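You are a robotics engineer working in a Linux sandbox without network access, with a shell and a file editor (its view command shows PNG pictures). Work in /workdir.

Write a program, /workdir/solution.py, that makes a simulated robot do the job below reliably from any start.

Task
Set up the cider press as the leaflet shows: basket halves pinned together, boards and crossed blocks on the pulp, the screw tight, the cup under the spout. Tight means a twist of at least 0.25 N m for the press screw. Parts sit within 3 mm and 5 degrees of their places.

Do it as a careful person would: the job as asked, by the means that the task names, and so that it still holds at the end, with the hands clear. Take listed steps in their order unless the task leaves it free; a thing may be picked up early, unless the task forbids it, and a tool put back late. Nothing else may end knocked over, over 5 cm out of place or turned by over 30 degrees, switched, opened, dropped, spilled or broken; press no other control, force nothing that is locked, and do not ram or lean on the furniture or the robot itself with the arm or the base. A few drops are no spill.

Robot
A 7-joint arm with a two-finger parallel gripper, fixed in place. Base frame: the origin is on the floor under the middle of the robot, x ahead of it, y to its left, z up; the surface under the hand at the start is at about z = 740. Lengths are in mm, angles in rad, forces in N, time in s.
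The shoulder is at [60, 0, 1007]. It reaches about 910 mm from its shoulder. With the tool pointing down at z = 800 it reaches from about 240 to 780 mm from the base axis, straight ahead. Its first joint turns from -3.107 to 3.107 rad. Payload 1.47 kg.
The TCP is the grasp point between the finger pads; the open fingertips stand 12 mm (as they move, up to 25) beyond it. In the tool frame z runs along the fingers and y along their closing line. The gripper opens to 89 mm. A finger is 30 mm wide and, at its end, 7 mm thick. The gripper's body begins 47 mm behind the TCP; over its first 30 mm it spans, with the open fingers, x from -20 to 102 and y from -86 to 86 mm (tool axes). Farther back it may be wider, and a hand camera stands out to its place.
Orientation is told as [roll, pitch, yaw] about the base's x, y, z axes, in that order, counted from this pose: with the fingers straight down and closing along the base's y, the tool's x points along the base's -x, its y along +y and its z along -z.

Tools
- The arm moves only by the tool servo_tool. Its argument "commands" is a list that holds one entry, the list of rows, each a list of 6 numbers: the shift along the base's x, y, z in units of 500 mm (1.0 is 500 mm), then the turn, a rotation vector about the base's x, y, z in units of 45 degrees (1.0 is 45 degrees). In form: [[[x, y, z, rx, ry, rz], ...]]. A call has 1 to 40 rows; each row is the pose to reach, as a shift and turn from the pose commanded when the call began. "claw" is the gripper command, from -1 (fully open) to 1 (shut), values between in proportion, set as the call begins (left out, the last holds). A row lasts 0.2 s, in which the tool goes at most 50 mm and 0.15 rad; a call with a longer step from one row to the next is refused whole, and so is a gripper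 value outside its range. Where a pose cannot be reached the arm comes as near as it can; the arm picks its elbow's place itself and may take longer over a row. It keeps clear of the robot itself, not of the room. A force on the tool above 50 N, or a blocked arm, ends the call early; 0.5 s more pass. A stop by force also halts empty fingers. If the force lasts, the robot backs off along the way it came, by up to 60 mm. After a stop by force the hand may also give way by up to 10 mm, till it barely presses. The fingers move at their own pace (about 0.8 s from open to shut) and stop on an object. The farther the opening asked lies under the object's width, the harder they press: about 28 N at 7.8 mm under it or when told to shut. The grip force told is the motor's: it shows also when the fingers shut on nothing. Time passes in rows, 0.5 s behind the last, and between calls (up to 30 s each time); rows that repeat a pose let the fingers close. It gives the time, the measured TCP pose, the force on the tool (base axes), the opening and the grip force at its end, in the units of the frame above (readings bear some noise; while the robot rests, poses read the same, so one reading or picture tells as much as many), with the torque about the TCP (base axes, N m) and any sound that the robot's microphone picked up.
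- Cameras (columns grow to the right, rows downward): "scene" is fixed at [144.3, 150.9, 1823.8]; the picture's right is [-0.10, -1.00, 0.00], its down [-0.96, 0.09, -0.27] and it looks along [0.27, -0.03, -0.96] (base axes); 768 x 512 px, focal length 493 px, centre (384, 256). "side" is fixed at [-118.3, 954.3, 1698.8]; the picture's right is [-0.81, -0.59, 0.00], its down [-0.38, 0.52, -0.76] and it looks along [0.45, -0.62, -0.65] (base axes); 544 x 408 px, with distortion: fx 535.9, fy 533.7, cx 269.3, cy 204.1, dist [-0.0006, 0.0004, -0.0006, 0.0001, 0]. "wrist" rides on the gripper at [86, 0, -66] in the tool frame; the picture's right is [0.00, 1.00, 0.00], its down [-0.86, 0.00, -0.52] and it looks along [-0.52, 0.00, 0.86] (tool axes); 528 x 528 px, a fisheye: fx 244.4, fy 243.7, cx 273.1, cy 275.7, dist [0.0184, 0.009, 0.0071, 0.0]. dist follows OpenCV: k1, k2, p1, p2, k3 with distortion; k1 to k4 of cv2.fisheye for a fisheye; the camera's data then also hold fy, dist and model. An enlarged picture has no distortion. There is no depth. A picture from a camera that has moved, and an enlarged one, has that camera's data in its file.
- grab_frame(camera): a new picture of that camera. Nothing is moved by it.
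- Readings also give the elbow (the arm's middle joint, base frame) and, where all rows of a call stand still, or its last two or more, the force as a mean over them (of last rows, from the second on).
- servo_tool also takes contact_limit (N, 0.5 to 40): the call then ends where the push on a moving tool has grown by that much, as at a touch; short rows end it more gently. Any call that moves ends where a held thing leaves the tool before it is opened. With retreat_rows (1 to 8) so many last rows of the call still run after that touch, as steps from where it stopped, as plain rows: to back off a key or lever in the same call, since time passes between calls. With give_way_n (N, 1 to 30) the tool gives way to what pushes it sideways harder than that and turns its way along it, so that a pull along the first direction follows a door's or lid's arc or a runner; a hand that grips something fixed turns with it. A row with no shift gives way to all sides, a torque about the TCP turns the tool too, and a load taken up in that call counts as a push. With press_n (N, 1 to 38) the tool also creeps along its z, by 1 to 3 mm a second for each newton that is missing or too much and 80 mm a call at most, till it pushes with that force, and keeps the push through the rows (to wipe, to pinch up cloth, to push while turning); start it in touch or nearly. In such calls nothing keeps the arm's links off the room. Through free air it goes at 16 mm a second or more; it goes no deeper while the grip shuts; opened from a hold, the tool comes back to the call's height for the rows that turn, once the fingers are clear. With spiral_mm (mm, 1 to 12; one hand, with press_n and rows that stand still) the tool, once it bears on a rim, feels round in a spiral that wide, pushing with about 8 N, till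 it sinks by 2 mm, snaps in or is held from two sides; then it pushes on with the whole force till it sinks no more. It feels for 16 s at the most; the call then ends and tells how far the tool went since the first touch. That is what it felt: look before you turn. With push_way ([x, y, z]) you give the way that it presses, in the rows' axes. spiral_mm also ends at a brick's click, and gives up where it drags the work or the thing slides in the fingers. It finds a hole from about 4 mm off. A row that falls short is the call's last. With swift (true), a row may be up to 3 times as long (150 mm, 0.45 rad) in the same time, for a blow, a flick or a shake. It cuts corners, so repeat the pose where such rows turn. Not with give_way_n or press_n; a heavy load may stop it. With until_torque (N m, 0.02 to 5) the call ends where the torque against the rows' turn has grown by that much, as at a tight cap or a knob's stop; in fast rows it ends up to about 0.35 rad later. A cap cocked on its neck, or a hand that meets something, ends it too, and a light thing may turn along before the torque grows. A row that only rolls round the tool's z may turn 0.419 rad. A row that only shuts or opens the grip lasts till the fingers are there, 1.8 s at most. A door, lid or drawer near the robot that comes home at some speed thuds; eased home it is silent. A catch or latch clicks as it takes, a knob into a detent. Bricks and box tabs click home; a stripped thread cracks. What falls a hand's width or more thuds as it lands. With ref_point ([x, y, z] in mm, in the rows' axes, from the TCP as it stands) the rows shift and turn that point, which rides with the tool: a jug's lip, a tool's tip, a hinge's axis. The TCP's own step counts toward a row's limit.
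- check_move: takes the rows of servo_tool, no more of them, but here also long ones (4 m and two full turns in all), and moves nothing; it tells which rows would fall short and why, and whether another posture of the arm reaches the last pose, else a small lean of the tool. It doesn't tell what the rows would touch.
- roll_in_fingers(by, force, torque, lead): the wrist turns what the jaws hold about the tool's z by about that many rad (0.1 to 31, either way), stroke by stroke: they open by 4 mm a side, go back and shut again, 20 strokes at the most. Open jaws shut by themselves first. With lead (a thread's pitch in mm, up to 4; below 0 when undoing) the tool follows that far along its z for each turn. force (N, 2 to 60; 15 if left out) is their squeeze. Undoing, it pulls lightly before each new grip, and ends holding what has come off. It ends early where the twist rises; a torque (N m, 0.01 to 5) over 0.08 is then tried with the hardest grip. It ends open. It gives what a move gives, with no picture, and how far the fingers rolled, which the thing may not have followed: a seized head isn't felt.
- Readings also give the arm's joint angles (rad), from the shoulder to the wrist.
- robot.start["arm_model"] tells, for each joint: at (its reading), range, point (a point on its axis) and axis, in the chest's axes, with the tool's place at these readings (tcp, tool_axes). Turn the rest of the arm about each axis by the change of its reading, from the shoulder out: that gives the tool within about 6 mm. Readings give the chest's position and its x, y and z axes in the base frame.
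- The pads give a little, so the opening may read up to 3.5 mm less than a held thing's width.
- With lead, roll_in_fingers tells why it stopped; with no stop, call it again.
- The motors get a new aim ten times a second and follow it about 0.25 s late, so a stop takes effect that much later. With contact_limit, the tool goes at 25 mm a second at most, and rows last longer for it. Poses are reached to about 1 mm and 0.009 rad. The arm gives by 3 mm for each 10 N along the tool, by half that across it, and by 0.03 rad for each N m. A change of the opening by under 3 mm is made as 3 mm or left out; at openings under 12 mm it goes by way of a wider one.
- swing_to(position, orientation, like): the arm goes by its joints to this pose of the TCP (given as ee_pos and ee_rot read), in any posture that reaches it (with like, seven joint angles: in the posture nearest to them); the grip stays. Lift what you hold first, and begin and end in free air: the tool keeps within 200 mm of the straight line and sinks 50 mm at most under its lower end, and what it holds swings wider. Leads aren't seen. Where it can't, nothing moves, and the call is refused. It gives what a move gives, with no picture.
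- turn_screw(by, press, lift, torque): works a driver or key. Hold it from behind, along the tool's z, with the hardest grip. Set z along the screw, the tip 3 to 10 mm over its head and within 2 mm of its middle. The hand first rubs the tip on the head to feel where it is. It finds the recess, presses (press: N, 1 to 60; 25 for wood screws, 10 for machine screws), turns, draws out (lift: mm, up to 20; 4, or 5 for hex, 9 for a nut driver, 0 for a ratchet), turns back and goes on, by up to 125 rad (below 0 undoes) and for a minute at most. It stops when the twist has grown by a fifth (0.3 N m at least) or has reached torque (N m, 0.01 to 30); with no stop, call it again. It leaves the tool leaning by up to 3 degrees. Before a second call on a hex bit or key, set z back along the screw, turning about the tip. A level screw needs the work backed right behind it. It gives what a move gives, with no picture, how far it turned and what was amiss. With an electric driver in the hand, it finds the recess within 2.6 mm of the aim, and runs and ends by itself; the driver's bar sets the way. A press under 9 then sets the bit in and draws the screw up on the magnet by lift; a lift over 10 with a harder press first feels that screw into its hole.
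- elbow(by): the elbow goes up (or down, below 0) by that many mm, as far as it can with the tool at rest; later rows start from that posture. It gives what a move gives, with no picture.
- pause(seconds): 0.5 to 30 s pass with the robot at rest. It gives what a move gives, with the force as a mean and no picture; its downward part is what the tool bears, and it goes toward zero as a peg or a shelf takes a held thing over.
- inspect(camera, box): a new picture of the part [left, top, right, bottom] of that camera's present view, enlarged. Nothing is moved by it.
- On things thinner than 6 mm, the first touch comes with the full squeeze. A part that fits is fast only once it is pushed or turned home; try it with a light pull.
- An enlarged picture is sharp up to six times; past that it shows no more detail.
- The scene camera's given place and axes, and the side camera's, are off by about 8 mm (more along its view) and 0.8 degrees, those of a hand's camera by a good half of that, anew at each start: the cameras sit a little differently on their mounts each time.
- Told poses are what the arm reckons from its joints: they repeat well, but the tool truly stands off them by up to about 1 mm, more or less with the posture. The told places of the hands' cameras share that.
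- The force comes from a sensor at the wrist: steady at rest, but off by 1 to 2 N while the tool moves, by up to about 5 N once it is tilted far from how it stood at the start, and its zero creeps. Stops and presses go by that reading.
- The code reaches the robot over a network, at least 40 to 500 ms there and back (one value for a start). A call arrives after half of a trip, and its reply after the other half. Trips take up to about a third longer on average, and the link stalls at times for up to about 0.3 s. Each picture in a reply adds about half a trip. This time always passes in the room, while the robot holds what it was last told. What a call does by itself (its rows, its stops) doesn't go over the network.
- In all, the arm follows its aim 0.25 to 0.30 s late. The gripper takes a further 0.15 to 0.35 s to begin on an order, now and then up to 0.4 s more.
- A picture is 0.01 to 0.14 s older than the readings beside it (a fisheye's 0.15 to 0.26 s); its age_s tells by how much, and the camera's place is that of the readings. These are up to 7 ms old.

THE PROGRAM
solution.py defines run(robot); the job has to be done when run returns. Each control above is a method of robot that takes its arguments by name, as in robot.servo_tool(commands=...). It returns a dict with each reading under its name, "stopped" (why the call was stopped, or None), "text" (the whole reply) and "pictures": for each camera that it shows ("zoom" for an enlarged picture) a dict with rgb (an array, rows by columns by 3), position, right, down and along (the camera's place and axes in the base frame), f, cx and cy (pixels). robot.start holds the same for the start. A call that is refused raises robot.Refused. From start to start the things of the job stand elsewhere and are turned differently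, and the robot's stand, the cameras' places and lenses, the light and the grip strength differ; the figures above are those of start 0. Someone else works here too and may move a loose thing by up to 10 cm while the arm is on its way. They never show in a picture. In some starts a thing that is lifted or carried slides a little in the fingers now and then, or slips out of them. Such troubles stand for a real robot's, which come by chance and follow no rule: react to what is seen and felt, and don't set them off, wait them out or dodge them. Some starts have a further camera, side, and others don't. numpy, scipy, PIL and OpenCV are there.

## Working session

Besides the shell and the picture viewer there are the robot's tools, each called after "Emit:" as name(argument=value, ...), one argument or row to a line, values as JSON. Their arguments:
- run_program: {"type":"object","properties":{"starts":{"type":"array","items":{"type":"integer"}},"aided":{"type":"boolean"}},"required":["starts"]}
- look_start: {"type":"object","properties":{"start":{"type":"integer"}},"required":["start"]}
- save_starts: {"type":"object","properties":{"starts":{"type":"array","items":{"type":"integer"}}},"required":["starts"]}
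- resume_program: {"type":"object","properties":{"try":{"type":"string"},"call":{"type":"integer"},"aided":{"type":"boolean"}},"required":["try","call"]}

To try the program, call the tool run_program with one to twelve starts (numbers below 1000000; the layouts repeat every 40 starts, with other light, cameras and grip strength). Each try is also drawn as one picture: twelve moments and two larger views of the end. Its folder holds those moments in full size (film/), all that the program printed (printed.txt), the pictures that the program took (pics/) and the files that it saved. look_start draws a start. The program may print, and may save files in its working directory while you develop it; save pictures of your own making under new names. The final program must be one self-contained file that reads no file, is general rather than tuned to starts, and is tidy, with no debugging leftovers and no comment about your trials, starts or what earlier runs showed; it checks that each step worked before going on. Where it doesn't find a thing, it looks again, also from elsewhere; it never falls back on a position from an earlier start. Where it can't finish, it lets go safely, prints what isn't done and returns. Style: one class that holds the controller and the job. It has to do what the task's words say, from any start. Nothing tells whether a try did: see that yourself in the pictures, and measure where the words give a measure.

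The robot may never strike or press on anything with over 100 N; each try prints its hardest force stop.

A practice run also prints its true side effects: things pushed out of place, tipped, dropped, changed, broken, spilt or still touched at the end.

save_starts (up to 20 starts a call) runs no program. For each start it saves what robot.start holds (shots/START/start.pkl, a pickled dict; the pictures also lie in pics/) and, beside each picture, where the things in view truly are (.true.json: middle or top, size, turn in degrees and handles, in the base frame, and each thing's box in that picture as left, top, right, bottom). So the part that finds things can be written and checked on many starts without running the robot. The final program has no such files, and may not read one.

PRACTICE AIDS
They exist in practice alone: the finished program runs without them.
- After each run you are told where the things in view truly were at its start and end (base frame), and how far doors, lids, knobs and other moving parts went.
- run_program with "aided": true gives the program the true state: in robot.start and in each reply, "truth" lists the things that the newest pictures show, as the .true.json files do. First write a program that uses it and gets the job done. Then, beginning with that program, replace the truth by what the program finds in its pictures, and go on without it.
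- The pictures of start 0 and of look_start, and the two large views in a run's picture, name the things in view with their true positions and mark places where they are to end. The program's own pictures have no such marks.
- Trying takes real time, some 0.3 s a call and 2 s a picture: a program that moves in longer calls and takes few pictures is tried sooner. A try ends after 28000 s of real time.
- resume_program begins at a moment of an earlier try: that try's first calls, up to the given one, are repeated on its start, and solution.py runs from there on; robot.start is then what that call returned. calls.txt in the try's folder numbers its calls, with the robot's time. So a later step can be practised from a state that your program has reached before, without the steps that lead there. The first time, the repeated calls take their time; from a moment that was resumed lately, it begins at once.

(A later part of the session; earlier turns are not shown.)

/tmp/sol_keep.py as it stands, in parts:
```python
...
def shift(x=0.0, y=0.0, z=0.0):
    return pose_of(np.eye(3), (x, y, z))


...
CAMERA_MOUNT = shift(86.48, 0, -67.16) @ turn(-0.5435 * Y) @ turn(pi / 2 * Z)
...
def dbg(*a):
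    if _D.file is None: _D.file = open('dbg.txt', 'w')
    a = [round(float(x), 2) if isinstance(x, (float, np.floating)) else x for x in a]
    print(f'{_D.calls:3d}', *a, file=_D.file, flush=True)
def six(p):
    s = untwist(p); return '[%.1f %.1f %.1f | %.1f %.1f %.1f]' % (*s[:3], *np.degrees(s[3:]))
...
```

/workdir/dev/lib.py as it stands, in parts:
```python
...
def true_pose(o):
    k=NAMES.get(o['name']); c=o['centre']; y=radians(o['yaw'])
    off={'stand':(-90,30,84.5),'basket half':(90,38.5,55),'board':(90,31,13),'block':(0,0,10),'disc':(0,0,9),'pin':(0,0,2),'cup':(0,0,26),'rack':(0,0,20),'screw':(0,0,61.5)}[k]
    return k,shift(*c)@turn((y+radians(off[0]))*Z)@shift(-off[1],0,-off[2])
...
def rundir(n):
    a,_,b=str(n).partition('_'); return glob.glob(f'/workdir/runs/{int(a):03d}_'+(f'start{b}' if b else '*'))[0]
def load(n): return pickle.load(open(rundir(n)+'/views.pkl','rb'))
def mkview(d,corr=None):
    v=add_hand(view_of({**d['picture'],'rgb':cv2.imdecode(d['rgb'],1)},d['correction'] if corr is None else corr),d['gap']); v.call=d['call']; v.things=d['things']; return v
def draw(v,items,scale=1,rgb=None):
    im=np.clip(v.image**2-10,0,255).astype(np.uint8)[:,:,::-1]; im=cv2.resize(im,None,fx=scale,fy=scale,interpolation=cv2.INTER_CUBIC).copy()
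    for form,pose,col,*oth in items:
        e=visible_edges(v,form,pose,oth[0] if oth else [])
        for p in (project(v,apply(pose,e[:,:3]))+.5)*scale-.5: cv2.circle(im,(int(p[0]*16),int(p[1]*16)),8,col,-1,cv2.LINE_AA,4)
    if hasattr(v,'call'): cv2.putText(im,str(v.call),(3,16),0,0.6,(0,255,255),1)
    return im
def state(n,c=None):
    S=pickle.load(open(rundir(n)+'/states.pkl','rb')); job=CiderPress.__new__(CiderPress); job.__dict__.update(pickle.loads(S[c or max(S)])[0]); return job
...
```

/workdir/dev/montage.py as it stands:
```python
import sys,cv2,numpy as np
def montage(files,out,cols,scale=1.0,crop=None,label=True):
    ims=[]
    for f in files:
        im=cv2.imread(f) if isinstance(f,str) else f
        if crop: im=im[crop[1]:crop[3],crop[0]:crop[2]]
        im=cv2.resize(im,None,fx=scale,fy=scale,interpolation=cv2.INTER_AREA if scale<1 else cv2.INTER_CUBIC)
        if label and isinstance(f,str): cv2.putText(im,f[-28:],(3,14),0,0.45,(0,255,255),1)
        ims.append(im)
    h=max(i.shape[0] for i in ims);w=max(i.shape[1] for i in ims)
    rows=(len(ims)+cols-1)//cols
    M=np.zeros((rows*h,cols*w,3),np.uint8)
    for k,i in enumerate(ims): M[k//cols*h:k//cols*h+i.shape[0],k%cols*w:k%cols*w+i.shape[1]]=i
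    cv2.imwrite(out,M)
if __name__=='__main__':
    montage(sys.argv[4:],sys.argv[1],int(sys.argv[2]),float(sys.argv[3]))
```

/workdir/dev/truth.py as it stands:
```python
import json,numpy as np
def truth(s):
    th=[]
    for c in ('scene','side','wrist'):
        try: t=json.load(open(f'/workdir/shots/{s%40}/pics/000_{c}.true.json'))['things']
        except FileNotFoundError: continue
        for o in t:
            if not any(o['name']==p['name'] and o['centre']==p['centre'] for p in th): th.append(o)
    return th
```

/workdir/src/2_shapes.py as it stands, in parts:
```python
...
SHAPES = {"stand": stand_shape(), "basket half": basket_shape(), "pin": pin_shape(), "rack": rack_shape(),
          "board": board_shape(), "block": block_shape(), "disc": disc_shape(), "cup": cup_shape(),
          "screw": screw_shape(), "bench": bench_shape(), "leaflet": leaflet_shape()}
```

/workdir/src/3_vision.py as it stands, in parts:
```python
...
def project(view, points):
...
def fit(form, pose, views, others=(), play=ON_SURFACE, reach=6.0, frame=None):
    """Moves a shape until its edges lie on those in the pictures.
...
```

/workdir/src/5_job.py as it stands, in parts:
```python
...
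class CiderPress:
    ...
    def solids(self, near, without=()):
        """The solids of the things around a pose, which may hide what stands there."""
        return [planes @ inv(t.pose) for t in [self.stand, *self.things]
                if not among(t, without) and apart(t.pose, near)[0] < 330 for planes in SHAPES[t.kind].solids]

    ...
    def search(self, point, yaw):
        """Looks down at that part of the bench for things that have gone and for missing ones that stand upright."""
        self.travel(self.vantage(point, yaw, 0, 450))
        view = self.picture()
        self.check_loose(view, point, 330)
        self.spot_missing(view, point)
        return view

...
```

View /tmp/m1.png

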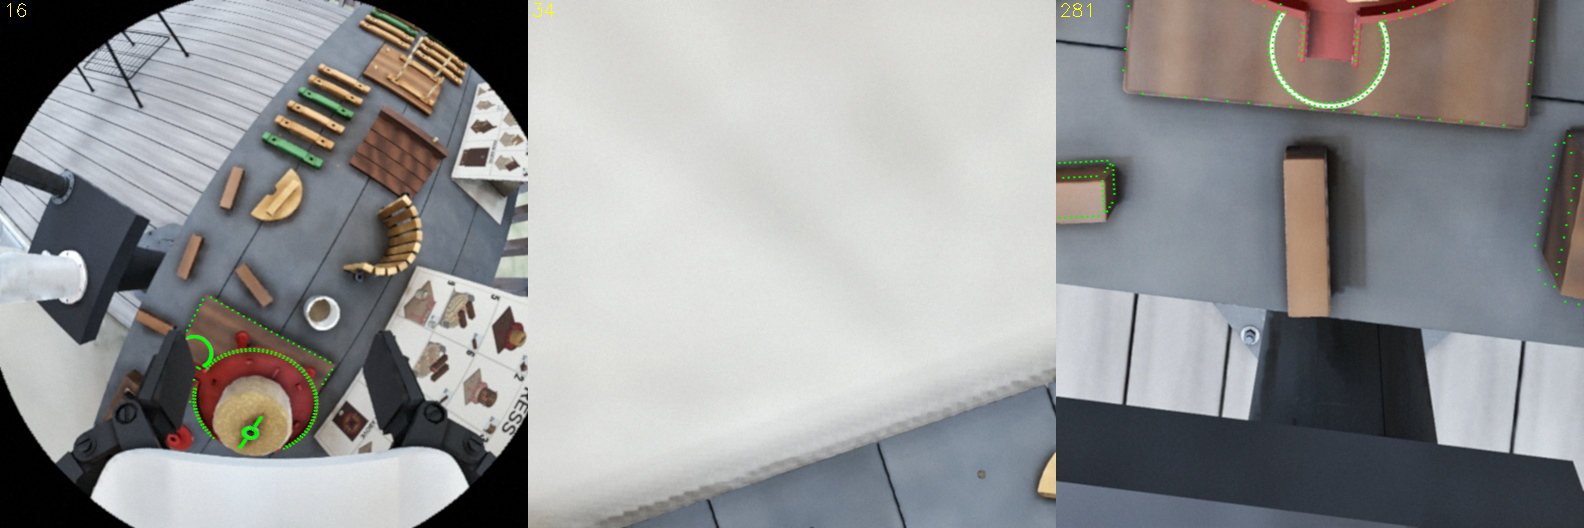

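```bash
cd /workdir; export OMP_NUM_THREADS=1; cat > /tmp/s.py <<'EOF'
import sys; sys.path.insert(0,'/workdir/dev')
from lib import *
D={d['call']:d for d in load('31_76')}
ims=[]
v=mkview(D[37]); ghost=[(k,p) for k,p,h in v.things if k in('block','board') and p[1,3]<-200]; print([(k,six(p)) for k,p in ghost])
for c in range(28,36):
    w=mkview(D[c]); px=project(w,ghost[-1][1][None,:3,3])[0]
    if (px>0).all() and (px<528).all(): ims.append(draw(w,[(SHAPES[k],p,(0,255,0) if k=='block' else (0,0,255)) for k,p in ghost]))
w=mkview(D[281]); T=[true_pose(o)[1] for o in D[281]['truth'] if o['name']=='pressing block' and abs(o['centre'][1]-52)<10][0]
for r in (5,3,2):
  f=fit(SHAPES['block'],T,[w],(),np.array([30,30,.02,5e-5,5e-5,.5]),r); print(r,f.quality,f.edges,six(inv(T)@f.pose))
for dx in (-3,-2,-1,1,2,3):
  f=fit(SHAPES['block'],T@shift(dx),[w],(),np.array([30,30,.02,5e-5,5e-5,.5]),5); print(dx,f.quality,f.edges,six(inv(T)@f.pose))
a=draw(w,[(SHAPES['block'],T,(0,0,255)),(SHAPES['block'],f.pose,(0,255,0))],2)[230:758,300:828]
montage(ims[:2]+[a],'/tmp/m1.png',3)
EOF
python3 /tmp/s.py; sed -n 85,163p src/3_vision.py
```

```text
[('board', '[519.7 -300.1 740.0 | -0.0 -0.0 -115.0]'), ('block', '[499.3 -302.0 740.0 | -0.0 -0.0 65.2]')]
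5 0.61512823456581 0.6341094715634779 [-2.9 1.4 0.0 | 0.0 -0.0 -0.5]
3 0.6276445044133765 0.6476190307994887 [-2.9 1.4 0.0 | 0.0 -0.0 -0.6]
2 0.5645701074782683 0.5645701074782683 [-2.1 1.5 0.0 | 0.0 -0.0 0.8]
-3 0.60677418930208 0.6255369234678089 [-2.9 1.4 0.0 | 0.0 -0.0 -0.5]
-2 0.6063255033272185 0.6252180089679908 [-2.9 1.4 0.0 | 0.0 -0.0 -0.6]
-1 0.6105123410749682 0.6292605921626091 [-2.9 1.4 0.0 | 0.0 -0.0 -0.5]
1 0.6061162054538727 0.625 [-2.9 1.4 0.0 | 0.0 -0.0 -0.5]
2 0.606243247854473 0.625187754288924 [-2.9 1.4 0.0 | 0.0 -0.0 -0.5]
3 0.5733615830920789 0.5733615830920789 [-2.1 1.5 0.0 | 0.0 -0.0 0.7]
    own_eye = apply(inv(pose), eye)
    edges = outline_of(form, own_eye)
    edges = edges[norm(np.cross(edges[:, 3:6], unit(own_eye - edges[:, :3])), axis=1) > 0.2]
    edges = edges[in_picture(view, project(view, apply(pose, edges[:, :3])))]
    edges = edges[~hidden(edges[:, :3], own_eye, form.solids)]
    return edges[~hidden(apply(pose, edges[:, :3]), eye, view.hand + others)]


def scan(view, edges, pose, reach):
    """Measures the contrast in the picture across each edge, out to the reach on either side."""
    points = apply(pose, edges[:, :3])
    pixels = project(view, points)
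    slopes = (project(view, points[:, None] + 0.1 * np.eye(3)) - pixels[:, None]) / 0.1
    along = unit(np.einsum("nk,nkj->nj", edges[:, 3:6] @ pose[:3, :3].T, slopes))
    across = along[:, ::-1] * [-1, 1]
    normals = np.einsum("nkj,nj->nk", slopes, across)
    scale = norm(normals, axis=1)
    pixel = 1 / np.median(scale)
    step = max(pixel / 2, reach / 50, 0.12)
    count = max(int(reach / step), 4)
    offsets = step * np.arange(-count - 1, count + 2)
    line = pixels[:, None] + (offsets * scale[:, None])[..., None] * across[:, None]
    image = blurred(view, step / pixel)
    profile = sum(sample(image, line + k * step / pixel * along[:, None]) for k in (-3, 0, 3)) / 3
    change = profile[:, 2:] - profile[:, :-2]
    wanted = np.maximum(np.einsum("nkc,nc->nk", change, edges[:, 6:]), 0)
    contrast = np.where(edges[:, 6:].any(axis=1)[:, None], wanted, norm(change, axis=2))
    return Record(points=points, normals=unit(normals), offsets=offsets[1:-1], step=step, contrast=contrast)


def nearest_edges(scanned):
    """The offset of the likeliest edge in each scan, and the weight that it deserves."""
    contrast, offsets = scanned.contrast, scanned.offsets
    middle = contrast[:, 1:-1]
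    peaks = middle * ((middle >= contrast[:, 2:]) & (middle >= contrast[:, :-2]))
    best = (np.sqrt(peaks) * np.exp(-(offsets[1:-1] / offsets[-1]) ** 2)).argmax(axis=1)
    rows = np.arange(len(best))
    left, top, right = (contrast[rows, best + k] for k in range(3))
    fine = np.clip((left - right) / np.minimum(left - 2 * top + right, -1e-6), -1, 1) * scanned.step / 2
    return offsets[best + 1] + fine, ramp(peaks[rows, best], 0.1, 0.45)


def leverage(scanned, frame):
    """How each edge moves across itself when its shape is twisted in that frame."""
    normals = scanned.normals @ frame[:3, :3]
    return np.c_[normals, np.cross(apply(inv(frame), scanned.points), normals)]


def solve(rows, offsets, weights, play, drift, tolerance):
    """Robust least squares; play holds each unknown near zero, counted from the drift so far."""
    step = np.zeros(len(play))
    for _ in range(6):
        trust = weights / (1 + ((offsets - rows @ step) / tolerance) ** 2)
        step = np.linalg.solve(rows.T @ (rows * trust[:, None]) + np.diag(1 / play ** 2),
                               rows.T @ (trust * offsets) - drift / play ** 2)
    return step


def best_twist(scans, frame, play, reach):
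    """Tries many twists for the best match of edges, then ever closer ones around the best."""
    rows = [leverage(s, frame) for s in scans]
    lever = np.sqrt((np.vstack(rows) ** 2).mean(axis=0)) + 1e-6
    span = np.minimum(2 * play, reach * np.r_[1, 1, 1, 0.5 / lever[3:]])
    spacing = 2200 ** (-1 / max(3, np.sum(span * lever > 1)))
    shares = 2 * SCATTER - 1
    while True:
        merit = 0
        for scanned, row in zip(scans, rows):
            strength = scanned.contrast / (scanned.contrast + 0.35)
            strength = maximum_filter1d(strength, 2 * int(1.1 * spacing * reach / scanned.step) + 1, axis=1)
            columns = np.rint(shares * span @ row.T / scanned.step).astype(int) + strength.shape[1] // 2
            merit = merit + strength[np.arange(len(row)), np.clip(columns, 0, strength.shape[1] - 1)].sum(axis=1)
        best = shares[np.argsort(-merit * (1 - 0.02 * (shares ** 2).sum(axis=1)))[:22]]
        if spacing < 0.1:
            return best[0] * span
        shares = np.repeat(best, 100, axis=0) + spacing * (3 * SCATTER - 1.5)
        spacing *= 0.6
```

View /tmp/m1.png

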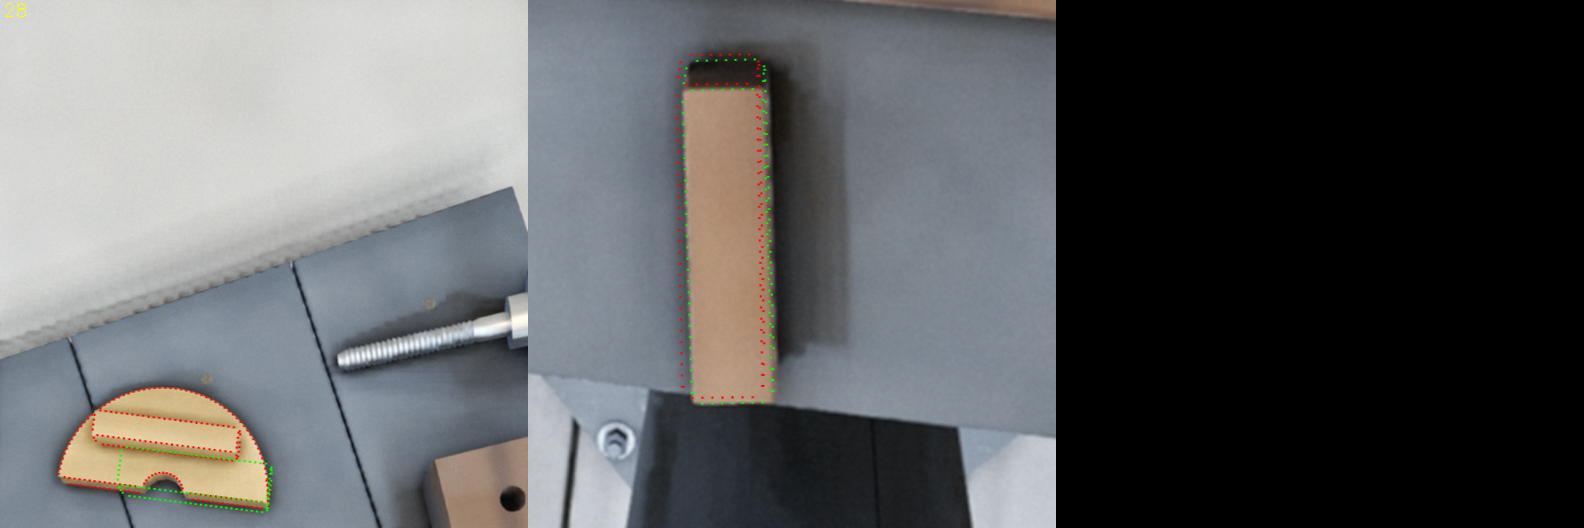

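```bash
cd /workdir; python3 - <<'EOF'
import glob,re,numpy as np
R=[]
for f in glob.glob('runs/0[23][0-9]_*/dbg.txt'):
    if int(f[5:8])<24: continue
    for l in open(f):
        m=re.search(r'cand (\D+) \[(.*?)\] (\d+) E\((.*?)\)',l)
        if m:
            q=list(map(float,m[2].split())); e=np.linalg.norm(list(map(float,m[4].split())))
            c=q[2] if m[1]=='pin' else q[2]*(.7+.3*q[3]); R.append((m[1],e<6,q[0],c,f[5:8]+f[14:-8],e))
for k in sorted({r[0] for r in R}):
    print(k,'FALSE',[(r[2],round(r[3],2),r[4],round(r[5])) for r in R if r[0]==k and not r[1]][:14])
    T=[(r[2],round(r[3],2)) for r in R if r[0]==k and r[1] and r[3]<.62]; print('    TRUE low',len(T),sorted(T)[::max(1,len(T)//14)])
EOF
grep -h "identify" runs/02[2-9]*/dbg.txt runs/03*/dbg.txt | python3 -c "
import sys,re,numpy as np,collections
D=collections.defaultdict(list)
for l in sys.stdin:
    m=re.search(r'identify (\D+) \d \[.*?\] ([\d.]+) .*E\((.*?)\)',l)
    if m: D[m[1],np.linalg.norm(list(map(float,m[3].split())))<6].append(float(m[2]))
for k in sorted(D): print(k,sorted(D[k])[-10:] if not k[1] else sorted(D[k])[:12])"; grep -n "def points_of" -A5 src/*.py; grep -n "^SCATTER" src/*.py
```

```text
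basket half FALSE [(0.77, 0.71, '03061', 13)]
    TRUE low 1 [(0.78, 0.61)]
block FALSE [(0.57, 0.63, '03176', 395), (0.71, 0.75, '02552', 288), (0.75, 0.68, '02753', 331), (0.82, 0.67, '02439', 117), (0.82, 0.63, '031101', 66), (0.82, 0.63, '031101', 62), (0.85, 0.78, '02755', 321)]
    TRUE low 9 [(0.64, 0.56), (0.77, 0.57), (0.8, 0.62), (0.88, 0.62), (0.94, 0.59), (0.94, 0.61), (0.97, 0.42), (1.0, 0.41), (1.0, 0.56)]
board FALSE []
    TRUE low 4 [(0.45, 0.42), (0.55, 0.44), (0.61, 0.42), (0.61, 0.53)]
cup FALSE []
    TRUE low 3 [(0.64, 0.6), (0.82, 0.58), (0.86, 0.53)]
pin FALSE []
    TRUE low 2 [(0.5, 0.6), (0.82, 0.61)]
rack FALSE []
    TRUE low 6 [(0.63, 0.58), (0.63, 0.6), (0.63, 0.62), (0.7, 0.55), (0.71, 0.61), (0.73, 0.62)]
screw FALSE [(0.72, 0.66, '02753', 7)]
    TRUE low 22 [(0.5, 0.32), (0.51, 0.28), (0.64, 0.43), (0.66, 0.45), (0.67, 0.52), (0.69, 0.5), (0.7, 0.39), (0.72, 0.5), (0.72, 0.58), (0.72, 0.62), (0.73, 0.3), (0.75, 0.32), (0.76, 0.51), (0.76, 0.62), (0.77, 0.62), (0.78, 0.56), (0.79, 0.48), (0.79, 0.51), (0.81, 0.6), (0.82, 0.5), (0.86, 0.61), (0.87, 0.54)]
('basket half', np.False_) [0.25, 0.59]
('basket half', np.True_) [0.63, 0.72, 0.78, 0.8, 0.82, 0.85, 0.86, 0.86]
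('block', np.False_) [0.44, 0.45, 0.45, 0.48, 0.49, 0.5, 0.54, 0.54, 0.61, 0.64]
('block', np.True_) [0.82, 0.92, 0.96]
('board', np.True_) [0.87, 0.94]
('disc', np.True_) [0.91, 0.94]
('pin', np.False_) [0.33, 0.34, 0.39, 0.41, 0.41, 0.43, 0.46, 0.46, 0.48, 0.5]
('pin', np.True_) [0.56, 0.77]
('screw', np.False_) [0.21, 0.22, 0.22, 0.24, 0.26, 0.31, 0.41, 0.46, 0.48, 0.57]
('screw', np.True_) [0.52, 0.69, 0.7, 0.71]
src/2_shapes.py:29:def points_of(form):
src/2_shapes.py-30-    return np.vstack([form.edges[:, :3], form.shafts[:, :6].reshape(-1, 3)])
src/2_shapes.py-31-
src/2_shapes.py-32-
src/2_shapes.py-33-def stroke(a, b, change=ANY, step=3.0):
src/2_shapes.py-34-    a, b = np.array(a, float), np.array(b, float)
src/3_vision.py:8:SCATTER = qmc.Halton(6, seed=0).random(2200)
```

```bash
cd /workdir; export OMP_NUM_THREADS=1; cat > /tmp/s.py <<'EOF'
import sys,re; sys.path.insert(0,'/workdir/dev')
from lib import *
ims=[]
for run in ('25_52','27_53','24_39','31_101','27_55'):
    D=load(run)
    for l in open(rundir(run)+'/dbg.txt'):
        m=re.search(r'(\d+) +cand block .* E\((.*?)\)',l)
        if m and norm(list(map(float,m[2].split())))>20:
            c=int(m[1]); nxt=[d for d in D if d['call']>c][0]; prev=[d for d in D if d['call']<=c and d['picture'].get('model')=='fisheye'][-1]
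            old=[p for k,p,h in prev['things'] if k=='block']; new=[p for k,p,h in nxt['things'] if k=='block' and all(norm(p-q)>1 for q in old)]
            tb=[o['centre'] for d in D if abs(d['call']-c)<30 for o in d['truth'] if o['name']=='pressing block']
            G=[p for p in new if min(norm(p[:2,3]-np.array(t)[:2]) for t in tb)>15]
            print(run,c,[six(g) for g in G])
            v=mkview(prev)
            for g in G:
                im=draw(v,[(SHAPES['block'],g,(0,255,0))],3); x,y=(project(v,g[None,:3,3])[0]*3).astype(int); im=cv2.copyMakeBorder(im,200,200,200,200,0); ims.append(im[y+50:y+350,x+50:x+350].copy())
montage(ims,'/tmp/m1.png',5)
EOF
python3 /tmp/s.py
```

```text
25_52 43 ['[254.4 884.6 740.0 | -0.0 -0.0 -1.1]']
27_53 39 ['[541.8 238.6 740.0 | 0.0 -0.0 65.1]']
24_39 26 ['[421.6 400.5 740.0 | 0.0 0.0 15.3]']
31_101 22 ['[400.6 439.6 740.0 | 0.0 -0.0 90.5]']
31_101 22 ['[400.6 439.6 740.0 | 0.0 -0.0 90.5]']
27_55 36 ['[563.5 359.2 740.0 | 0.0 -0.0 94.6]']
```

View /tmp/m1.png

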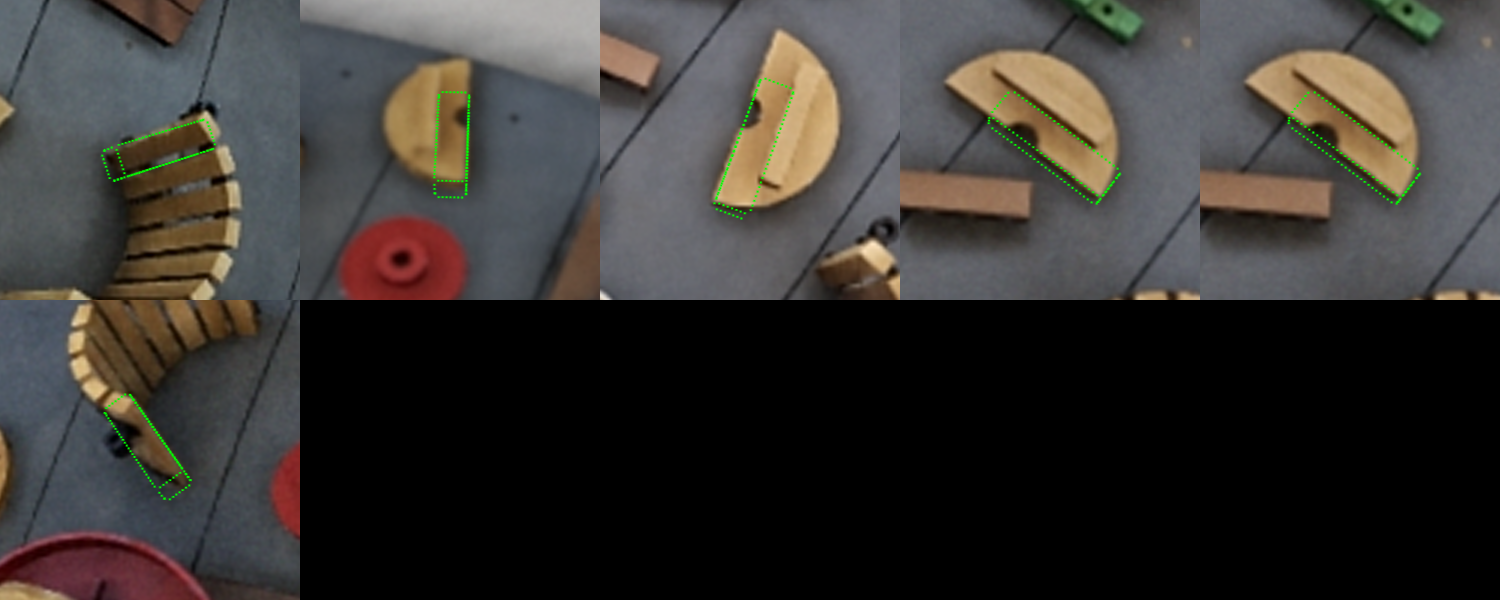

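```bash
cd /workdir; sed -n '479,486p' runs/031_start70/calls.txt | cut -c1-330; export OMP_NUM_THREADS=1; python3 - <<'EOF'
import sys; sys.path.insert(0,'/workdir/dev')
from lib import *
D=load('31_70')
for d in D:
    if 462<d['call']<492:
        v=mkview(d); t=v.told@inv(CAMERA_MOUNT); print(d['call'],np.rint(t[:3,3]),t[:3,2].round(2),np.rint(v.told[:3,3]))
j=state('31_70'); print([ (np.rint(f.middle),round(f.radius)) for f in j.furniture]); print(j.furniture[2].solids[0].round(2)); print(j.open_air)
EOF
awk '$1>=438 && $1<=520' runs/031_start70/dbg.txt | grep "identify\|novel\|grip\|missing" | cut -c1-160
```

```text
479 894.9 s servo_tool
480 896.5 s swing_to
481 901.7 s servo_tool
482 902.6 s swing_to
483 906.3 s servo_tool
484 908.7 s servo_tool
485 909.9 s swing_to
486 914.7 s servo_tool
464 [ 503.  243. 1005.] [ 0.    0.05 -1.  ] [ 499.  153. 1067.]
467 [473. 324. 963.] [ 0.04 -0.02 -1.  ] [ 393.  365. 1026.]
469 [600. 339. 984.] [-0.06 -0.03 -1.  ] [ 679.  384. 1045.]
472 [ 234.  582. 1087.] [-0.51  0.12 -0.85] [ 196.  591. 1189.]
473 [ 234.  582. 1087.] [-0.51  0.12 -0.85] [ 196.  591. 1189.]
474 [ 234.  582. 1087.] [-0.51  0.12 -0.85] [ 196.  591. 1189.]
475 [ 234.  582. 1087.] [-0.51  0.12 -0.85] [ 196.  591. 1189.]
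476 [ 234.  582. 1087.] [-0.51  0.12 -0.85] [ 196.  591. 1189.]
477 [ 234.  582. 1087.] [-0.51  0.12 -0.85] [ 196.  591. 1189.]
478 [ 234.  582. 1087.] [-0.51  0.12 -0.85] [ 196.  591. 1189.]
489 [ 356.  467. 1088.] [ 0.27  0.44 -0.86] [ 378.  500. 1190.]
490 [ 356.  467. 1088.] [ 0.27  0.44 -0.86] [ 378.  500. 1190.]
491 [ 356.  467. 1088.] [ 0.27  0.44 -0.86] [ 378.  500. 1190.]
[(array([  0.,   0., 715.]), 3111), (array([ 60.,   0., 895.]), 179), (array([ 904.,  245., 1340.]), 909), (array([ 582., 1015.,  873.]), 301), (array([ 262., 1317.,  873.]), 301)]
[[   -0.71    -0.71     0.     261.24]
 [    0.71    -0.71    -0.    -612.53]
 [   -0.      -0.      -1.     740.01]
 [    0.       0.       1.   -1940.01]
 [   -0.71     0.71     0.     324.53]
 [    0.71     0.71    -0.   -1361.24]]
[318.28 444.51 740.  ]
448    novel [4.28 3.3 ] [-273.  693.] [552. 283.]
458    identify screw 4 [-276.  694.    6.] 0.17 390 [-182.6 611.5 752.8 | -34.9 -25.9 20.3] E(-705.5 540.1 41.6) z12.8
469    identify screw 4 [553. 282.   6.] 0.12 496 [595.3 245.0 753.8 | 2.0 -14.0 71.1] E(93.2 135.2 57.7) z13.8
478    novel [8.6  7.86 4.69 4.12 2.98 2.85] [-255.    2.] [118. -60.] [ 3. 15.] [-460.  332.]
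495    novel [3.29 2.5 ] [551. 286.] [413. 533.]
504    identify screw 4 [552. 285.   6.] 0.12 504 [578.5 264.4 753.4 | -10.3 -15.1 129.9] E(73.3 156.4 56.9) z13.4
507    identify screw 1 [407. 528.  88.] 0.19 104 [459.6 603.4 831.1 | 16.0 -4.2 -24.3] E(-40.3 487.9 134.1) z91.1
507    identify screw 1 [401. 524. 165.] 0.46 145 [452.4 517.2 973.8 | 86.5 -150.1 31.1] E(-32.6 396.5 160.2) z233.8
507    identify screw 1 [399. 522. 192.] 0.48 119 [344.7 535.0 927.8 | 102.2 -50.0 130.6] E(-94.8 404.0 180.4) z187.8
507    identify screw 1 [397. 520. 215.] 0.41 199 [419.4 502.1 1071.7 | 116.9 -124.0 22.1] E(-68.2 384.9 256.8) z331.7
517    novel [31.48 23.78 21.6  19.87 19.55 18.35] [-232. 1000.] [ -17. 1163.] [-325. 1140.] [-117. 1238.]
```

```bash
cd /workdir; python3 - <<'EOF'
import glob,re,collections
C=collections.Counter(); S=collections.Counter()
for f in sorted(glob.glob('runs/0[23][0-9]_*/dbg.txt')):
    if int(f[5:8])<23: continue
    L=open(f).read().split('\n'); kind=None
    for i,l in enumerate(L):
        m=re.match(r' *\d+ grip (\D+) \[(.*?)\] (\d+)',l)
        if m: kind=m[1]+(('-knob' if int(m[3])>50 else '-shaft') if m[1]=='screw' else ''); first=True; g=m[2]
        if 'bias' in l and kind: C[kind]+=1
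        if 'SLIP at' in l: S[kind]+=1; print('SLIP',f[5:8],f[14:-8],kind,l.split('at')[1])
        if kind=='screw-knob' and 'held' in l and first and int(f[5:8])>=30:
            first=False; print('   ',f[14:-8],re.search(r'\[.*?\]',l)[0],l.split('] ')[1][:40])
print(C); print(S)
EOF
awk '$1>=350 && $1<=470' runs/031_start77/dbg.txt | grep "identify\|novel\|grip\|missing\|cand\|SETB\|hunch" | cut -c1-140
```

```text
SLIP 024 14 block  [ 122.  566. 1030.] gap 0.0
SLIP 024 25 board  [ 595.   -1. 1031.] gap 0.0
SLIP 024 32 basket half  [ 616.  -24. 1107.] gap 0.0
SLIP 024 39 disc  [ 458. -102. 1032.] gap 0.0
SLIP 025 47 basket half  [756. 356. 894.] gap 0.0
SLIP 025 65 board  [445. 498. 915.] gap 0.0
SLIP 025 65 block  [495. 392. 999.] gap 20.4
SLIP 027 53 basket half  [ 179.  695. 1014.] gap 0.0
SLIP 030 60 basket half  [346. 708. 925.] gap 0.0
SLIP 030 60 basket half  [ 569.  386. 1084.] gap 0.0
SLIP 030 60 block  [258. 580. 798.] gap 0.0
    60 [1.4 -0.1 1.4 | -0.0 -0.8 0.0] 51.9 T(-0.2 -2.1 2.5) M(0.8 -0.0 1.9) ti
    62 [-0.0 0.0 0.3 | 0.0 0.6 -0.2] 51.9 T(0.2 0.1 -0.0) M(0.4 -0.1 -0.2) ti
    64 [-0.1 -0.3 -0.2 | -0.2 -0.8 0.2] 53.2 T(1.7 -1.5 -1.0) M(-0.7 -0.0 0.4) t
SLIP 030 66 screw-knob  [ 405. -204.  869.] gap 41.2
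    66 [-0.1 -0.1 0.1 | -0.1 0.1 0.2] 53.6 T(2.5 -0.8 -0.0) M(-0.1 0.2 0.0) ti
    68 [0.2 -0.1 -0.3 | -0.2 -0.5 0.0] 54.1 T(1.1 -0.5 0.3) M(-0.4 0.2 -0.2) ti
    93 [-0.1 -0.1 0.1 | -0.2 -0.1 0.2] 53.3 T(1.1 -0.8 -0.2) M(-0.2 0.1 0.2) ti
    98 [0.0 0.1 0.3 | -0.0 0.5 -0.0] 53.5 T(3.4 0.9 -1.6) M(0.4 0.0 -0.1) til
    101 [0.1 0.0 0.1 | -0.2 0.4 0.5] 53.2 T(2.5 1.7 -0.5) M(0.3 0.5 -0.2) til
    111 [-0.1 0.0 0.0 | -0.1 -0.0 -0.0] 54.0 T(-0.6 -0.7 0.7) M(-0.1 0.1 0.0) ti
    69 [-0.3 -0.0 0.2 | 0.0 -0.2 -0.0] 52.8 T(0.4 -0.2 -0.9) M(-0.4 -0.0 0.4) t
SLIP 031 70 screw-knob  [ 531.  308. 1045.] gap 0.0
SLIP 031 70 screw-knob  [ 492.  334. 1137.] gap 0.0
    70 [-0.3 -0.0 0.2 | -0.1 -0.2 0.2] 52.0 T(1.6 -0.7 -1.7) M(-0.4 0.2 0.3) ti
    73 [-0.0 0.0 0.0 | 0.3 0.2 0.0] 54.0 T(0.4 1.1 0.1) M(0.2 -0.3 0.0) tilt
    74 [-0.1 -0.1 0.1 | -0.2 0.2 0.2] 53.7 T(0.8 -0.4 0.5) M(-0.0 0.2 0.0) til
    75 [0.0 0.0 0.0 | 0.4 0.1 -0.3] 53.6 T(0.2 1.1 0.2) M(0.1 -0.4 0.0) tilt
    76 [-0.2 0.1 0.2 | 0.1 -0.2 -0.1] 52.3 T(2.1 -2.6 -1.3) M(-0.3 -0.0 0.3) t
    77 [-0.2 0.0 0.1 | -0.0 -0.3 0.0] 52.1 T(1.2 -0.2 0.0) M(-0.4 0.1 0.3) til
    78 [-0.1 -0.1 0.1 | -0.1 -0.1 0.2] 53.8 T(1.2 -0.3 -0.4) M(-0.1 0.2 0.2) ti
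Counter({'block': 144, 'basket half': 119, 'pin': 98, 'board': 82, 'disc': 33, 'screw-knob': 32, 'cup': 27, 'screw-shaft': 12})
Counter({'basket half': 5, 'block': 3, 'screw-knob': 3, 'board': 2, 'disc': 1})
354 SETBACK the screw is not where it was
361    cand screw [0.87 1.   0.6  0.65 1.  ] 215 E(-0.8 0.0 1.7) z7.5
361    cand screw [0.73 1.   0.34 0.58 1.  ] 187 E(4.2 1.4 -0.5) z2.1
373    identify screw 4 [ 500. -181.    6.] 0.21 755 [611.7 -131.6 771.3 | -48.6 -83.6 57.3] E(54.7 -17.2 12.9) z31.3
380    novel [25.55 12.18 10.31  9.85  9.33  8.73] [ 507. -165.] [992. 770.] [1029. -297.] [1027.   78.]
390    identify screw 4 [ 506. -166.    6.] 0.22 792 [398.0 -126.1 808.7 | -134.5 4.0 -93.6] E(-41.0 8.2 31.9) z68.7
398    novel [15.28 14.32 13.34 12.88 11.36 11.35] [-88. -48.] [794. 892.] [962. 864.] [899. 982.]
398 SETBACK no free way for the arm
405    novel [23.08  7.68  6.27  5.25  4.21  2.89] [ 507. -164.] [1039. -309.] [1104. -369.] [1029. -404.]
415    identify screw 4 [ 507. -166.    6.] 0.21 730 [609.4 -108.5 775.3 | 14.0 -88.8 -6.4] E(52.1 8.2 18.5) z35.3
423    novel [11.71 11.17  9.69  5.58  5.06  5.05] [-111.  178.] [244.  58.] [-86. -52.] [ 39. -87.]
435    identify screw 4 [-114.  177.    6.] 0.26 700 [-122.9 193.5 858.6 | 174.0 -0.5 41.2] E(-591.3 314.2 46.6) z118.6
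445 SETBACK the arm was stopped on its way
451    cand screw [0.81 1.   0.65 0.93 1.  ] 225 E(-0.5 2.3 -1.1) z0.3
451 missing []
455 grip screw [-3.8 6.5 120.9 | -25.9 -45.3 -55.6] 63 1.72 to [0.0 0.0 162.0 | 0.0 0.0 0.0] 
```

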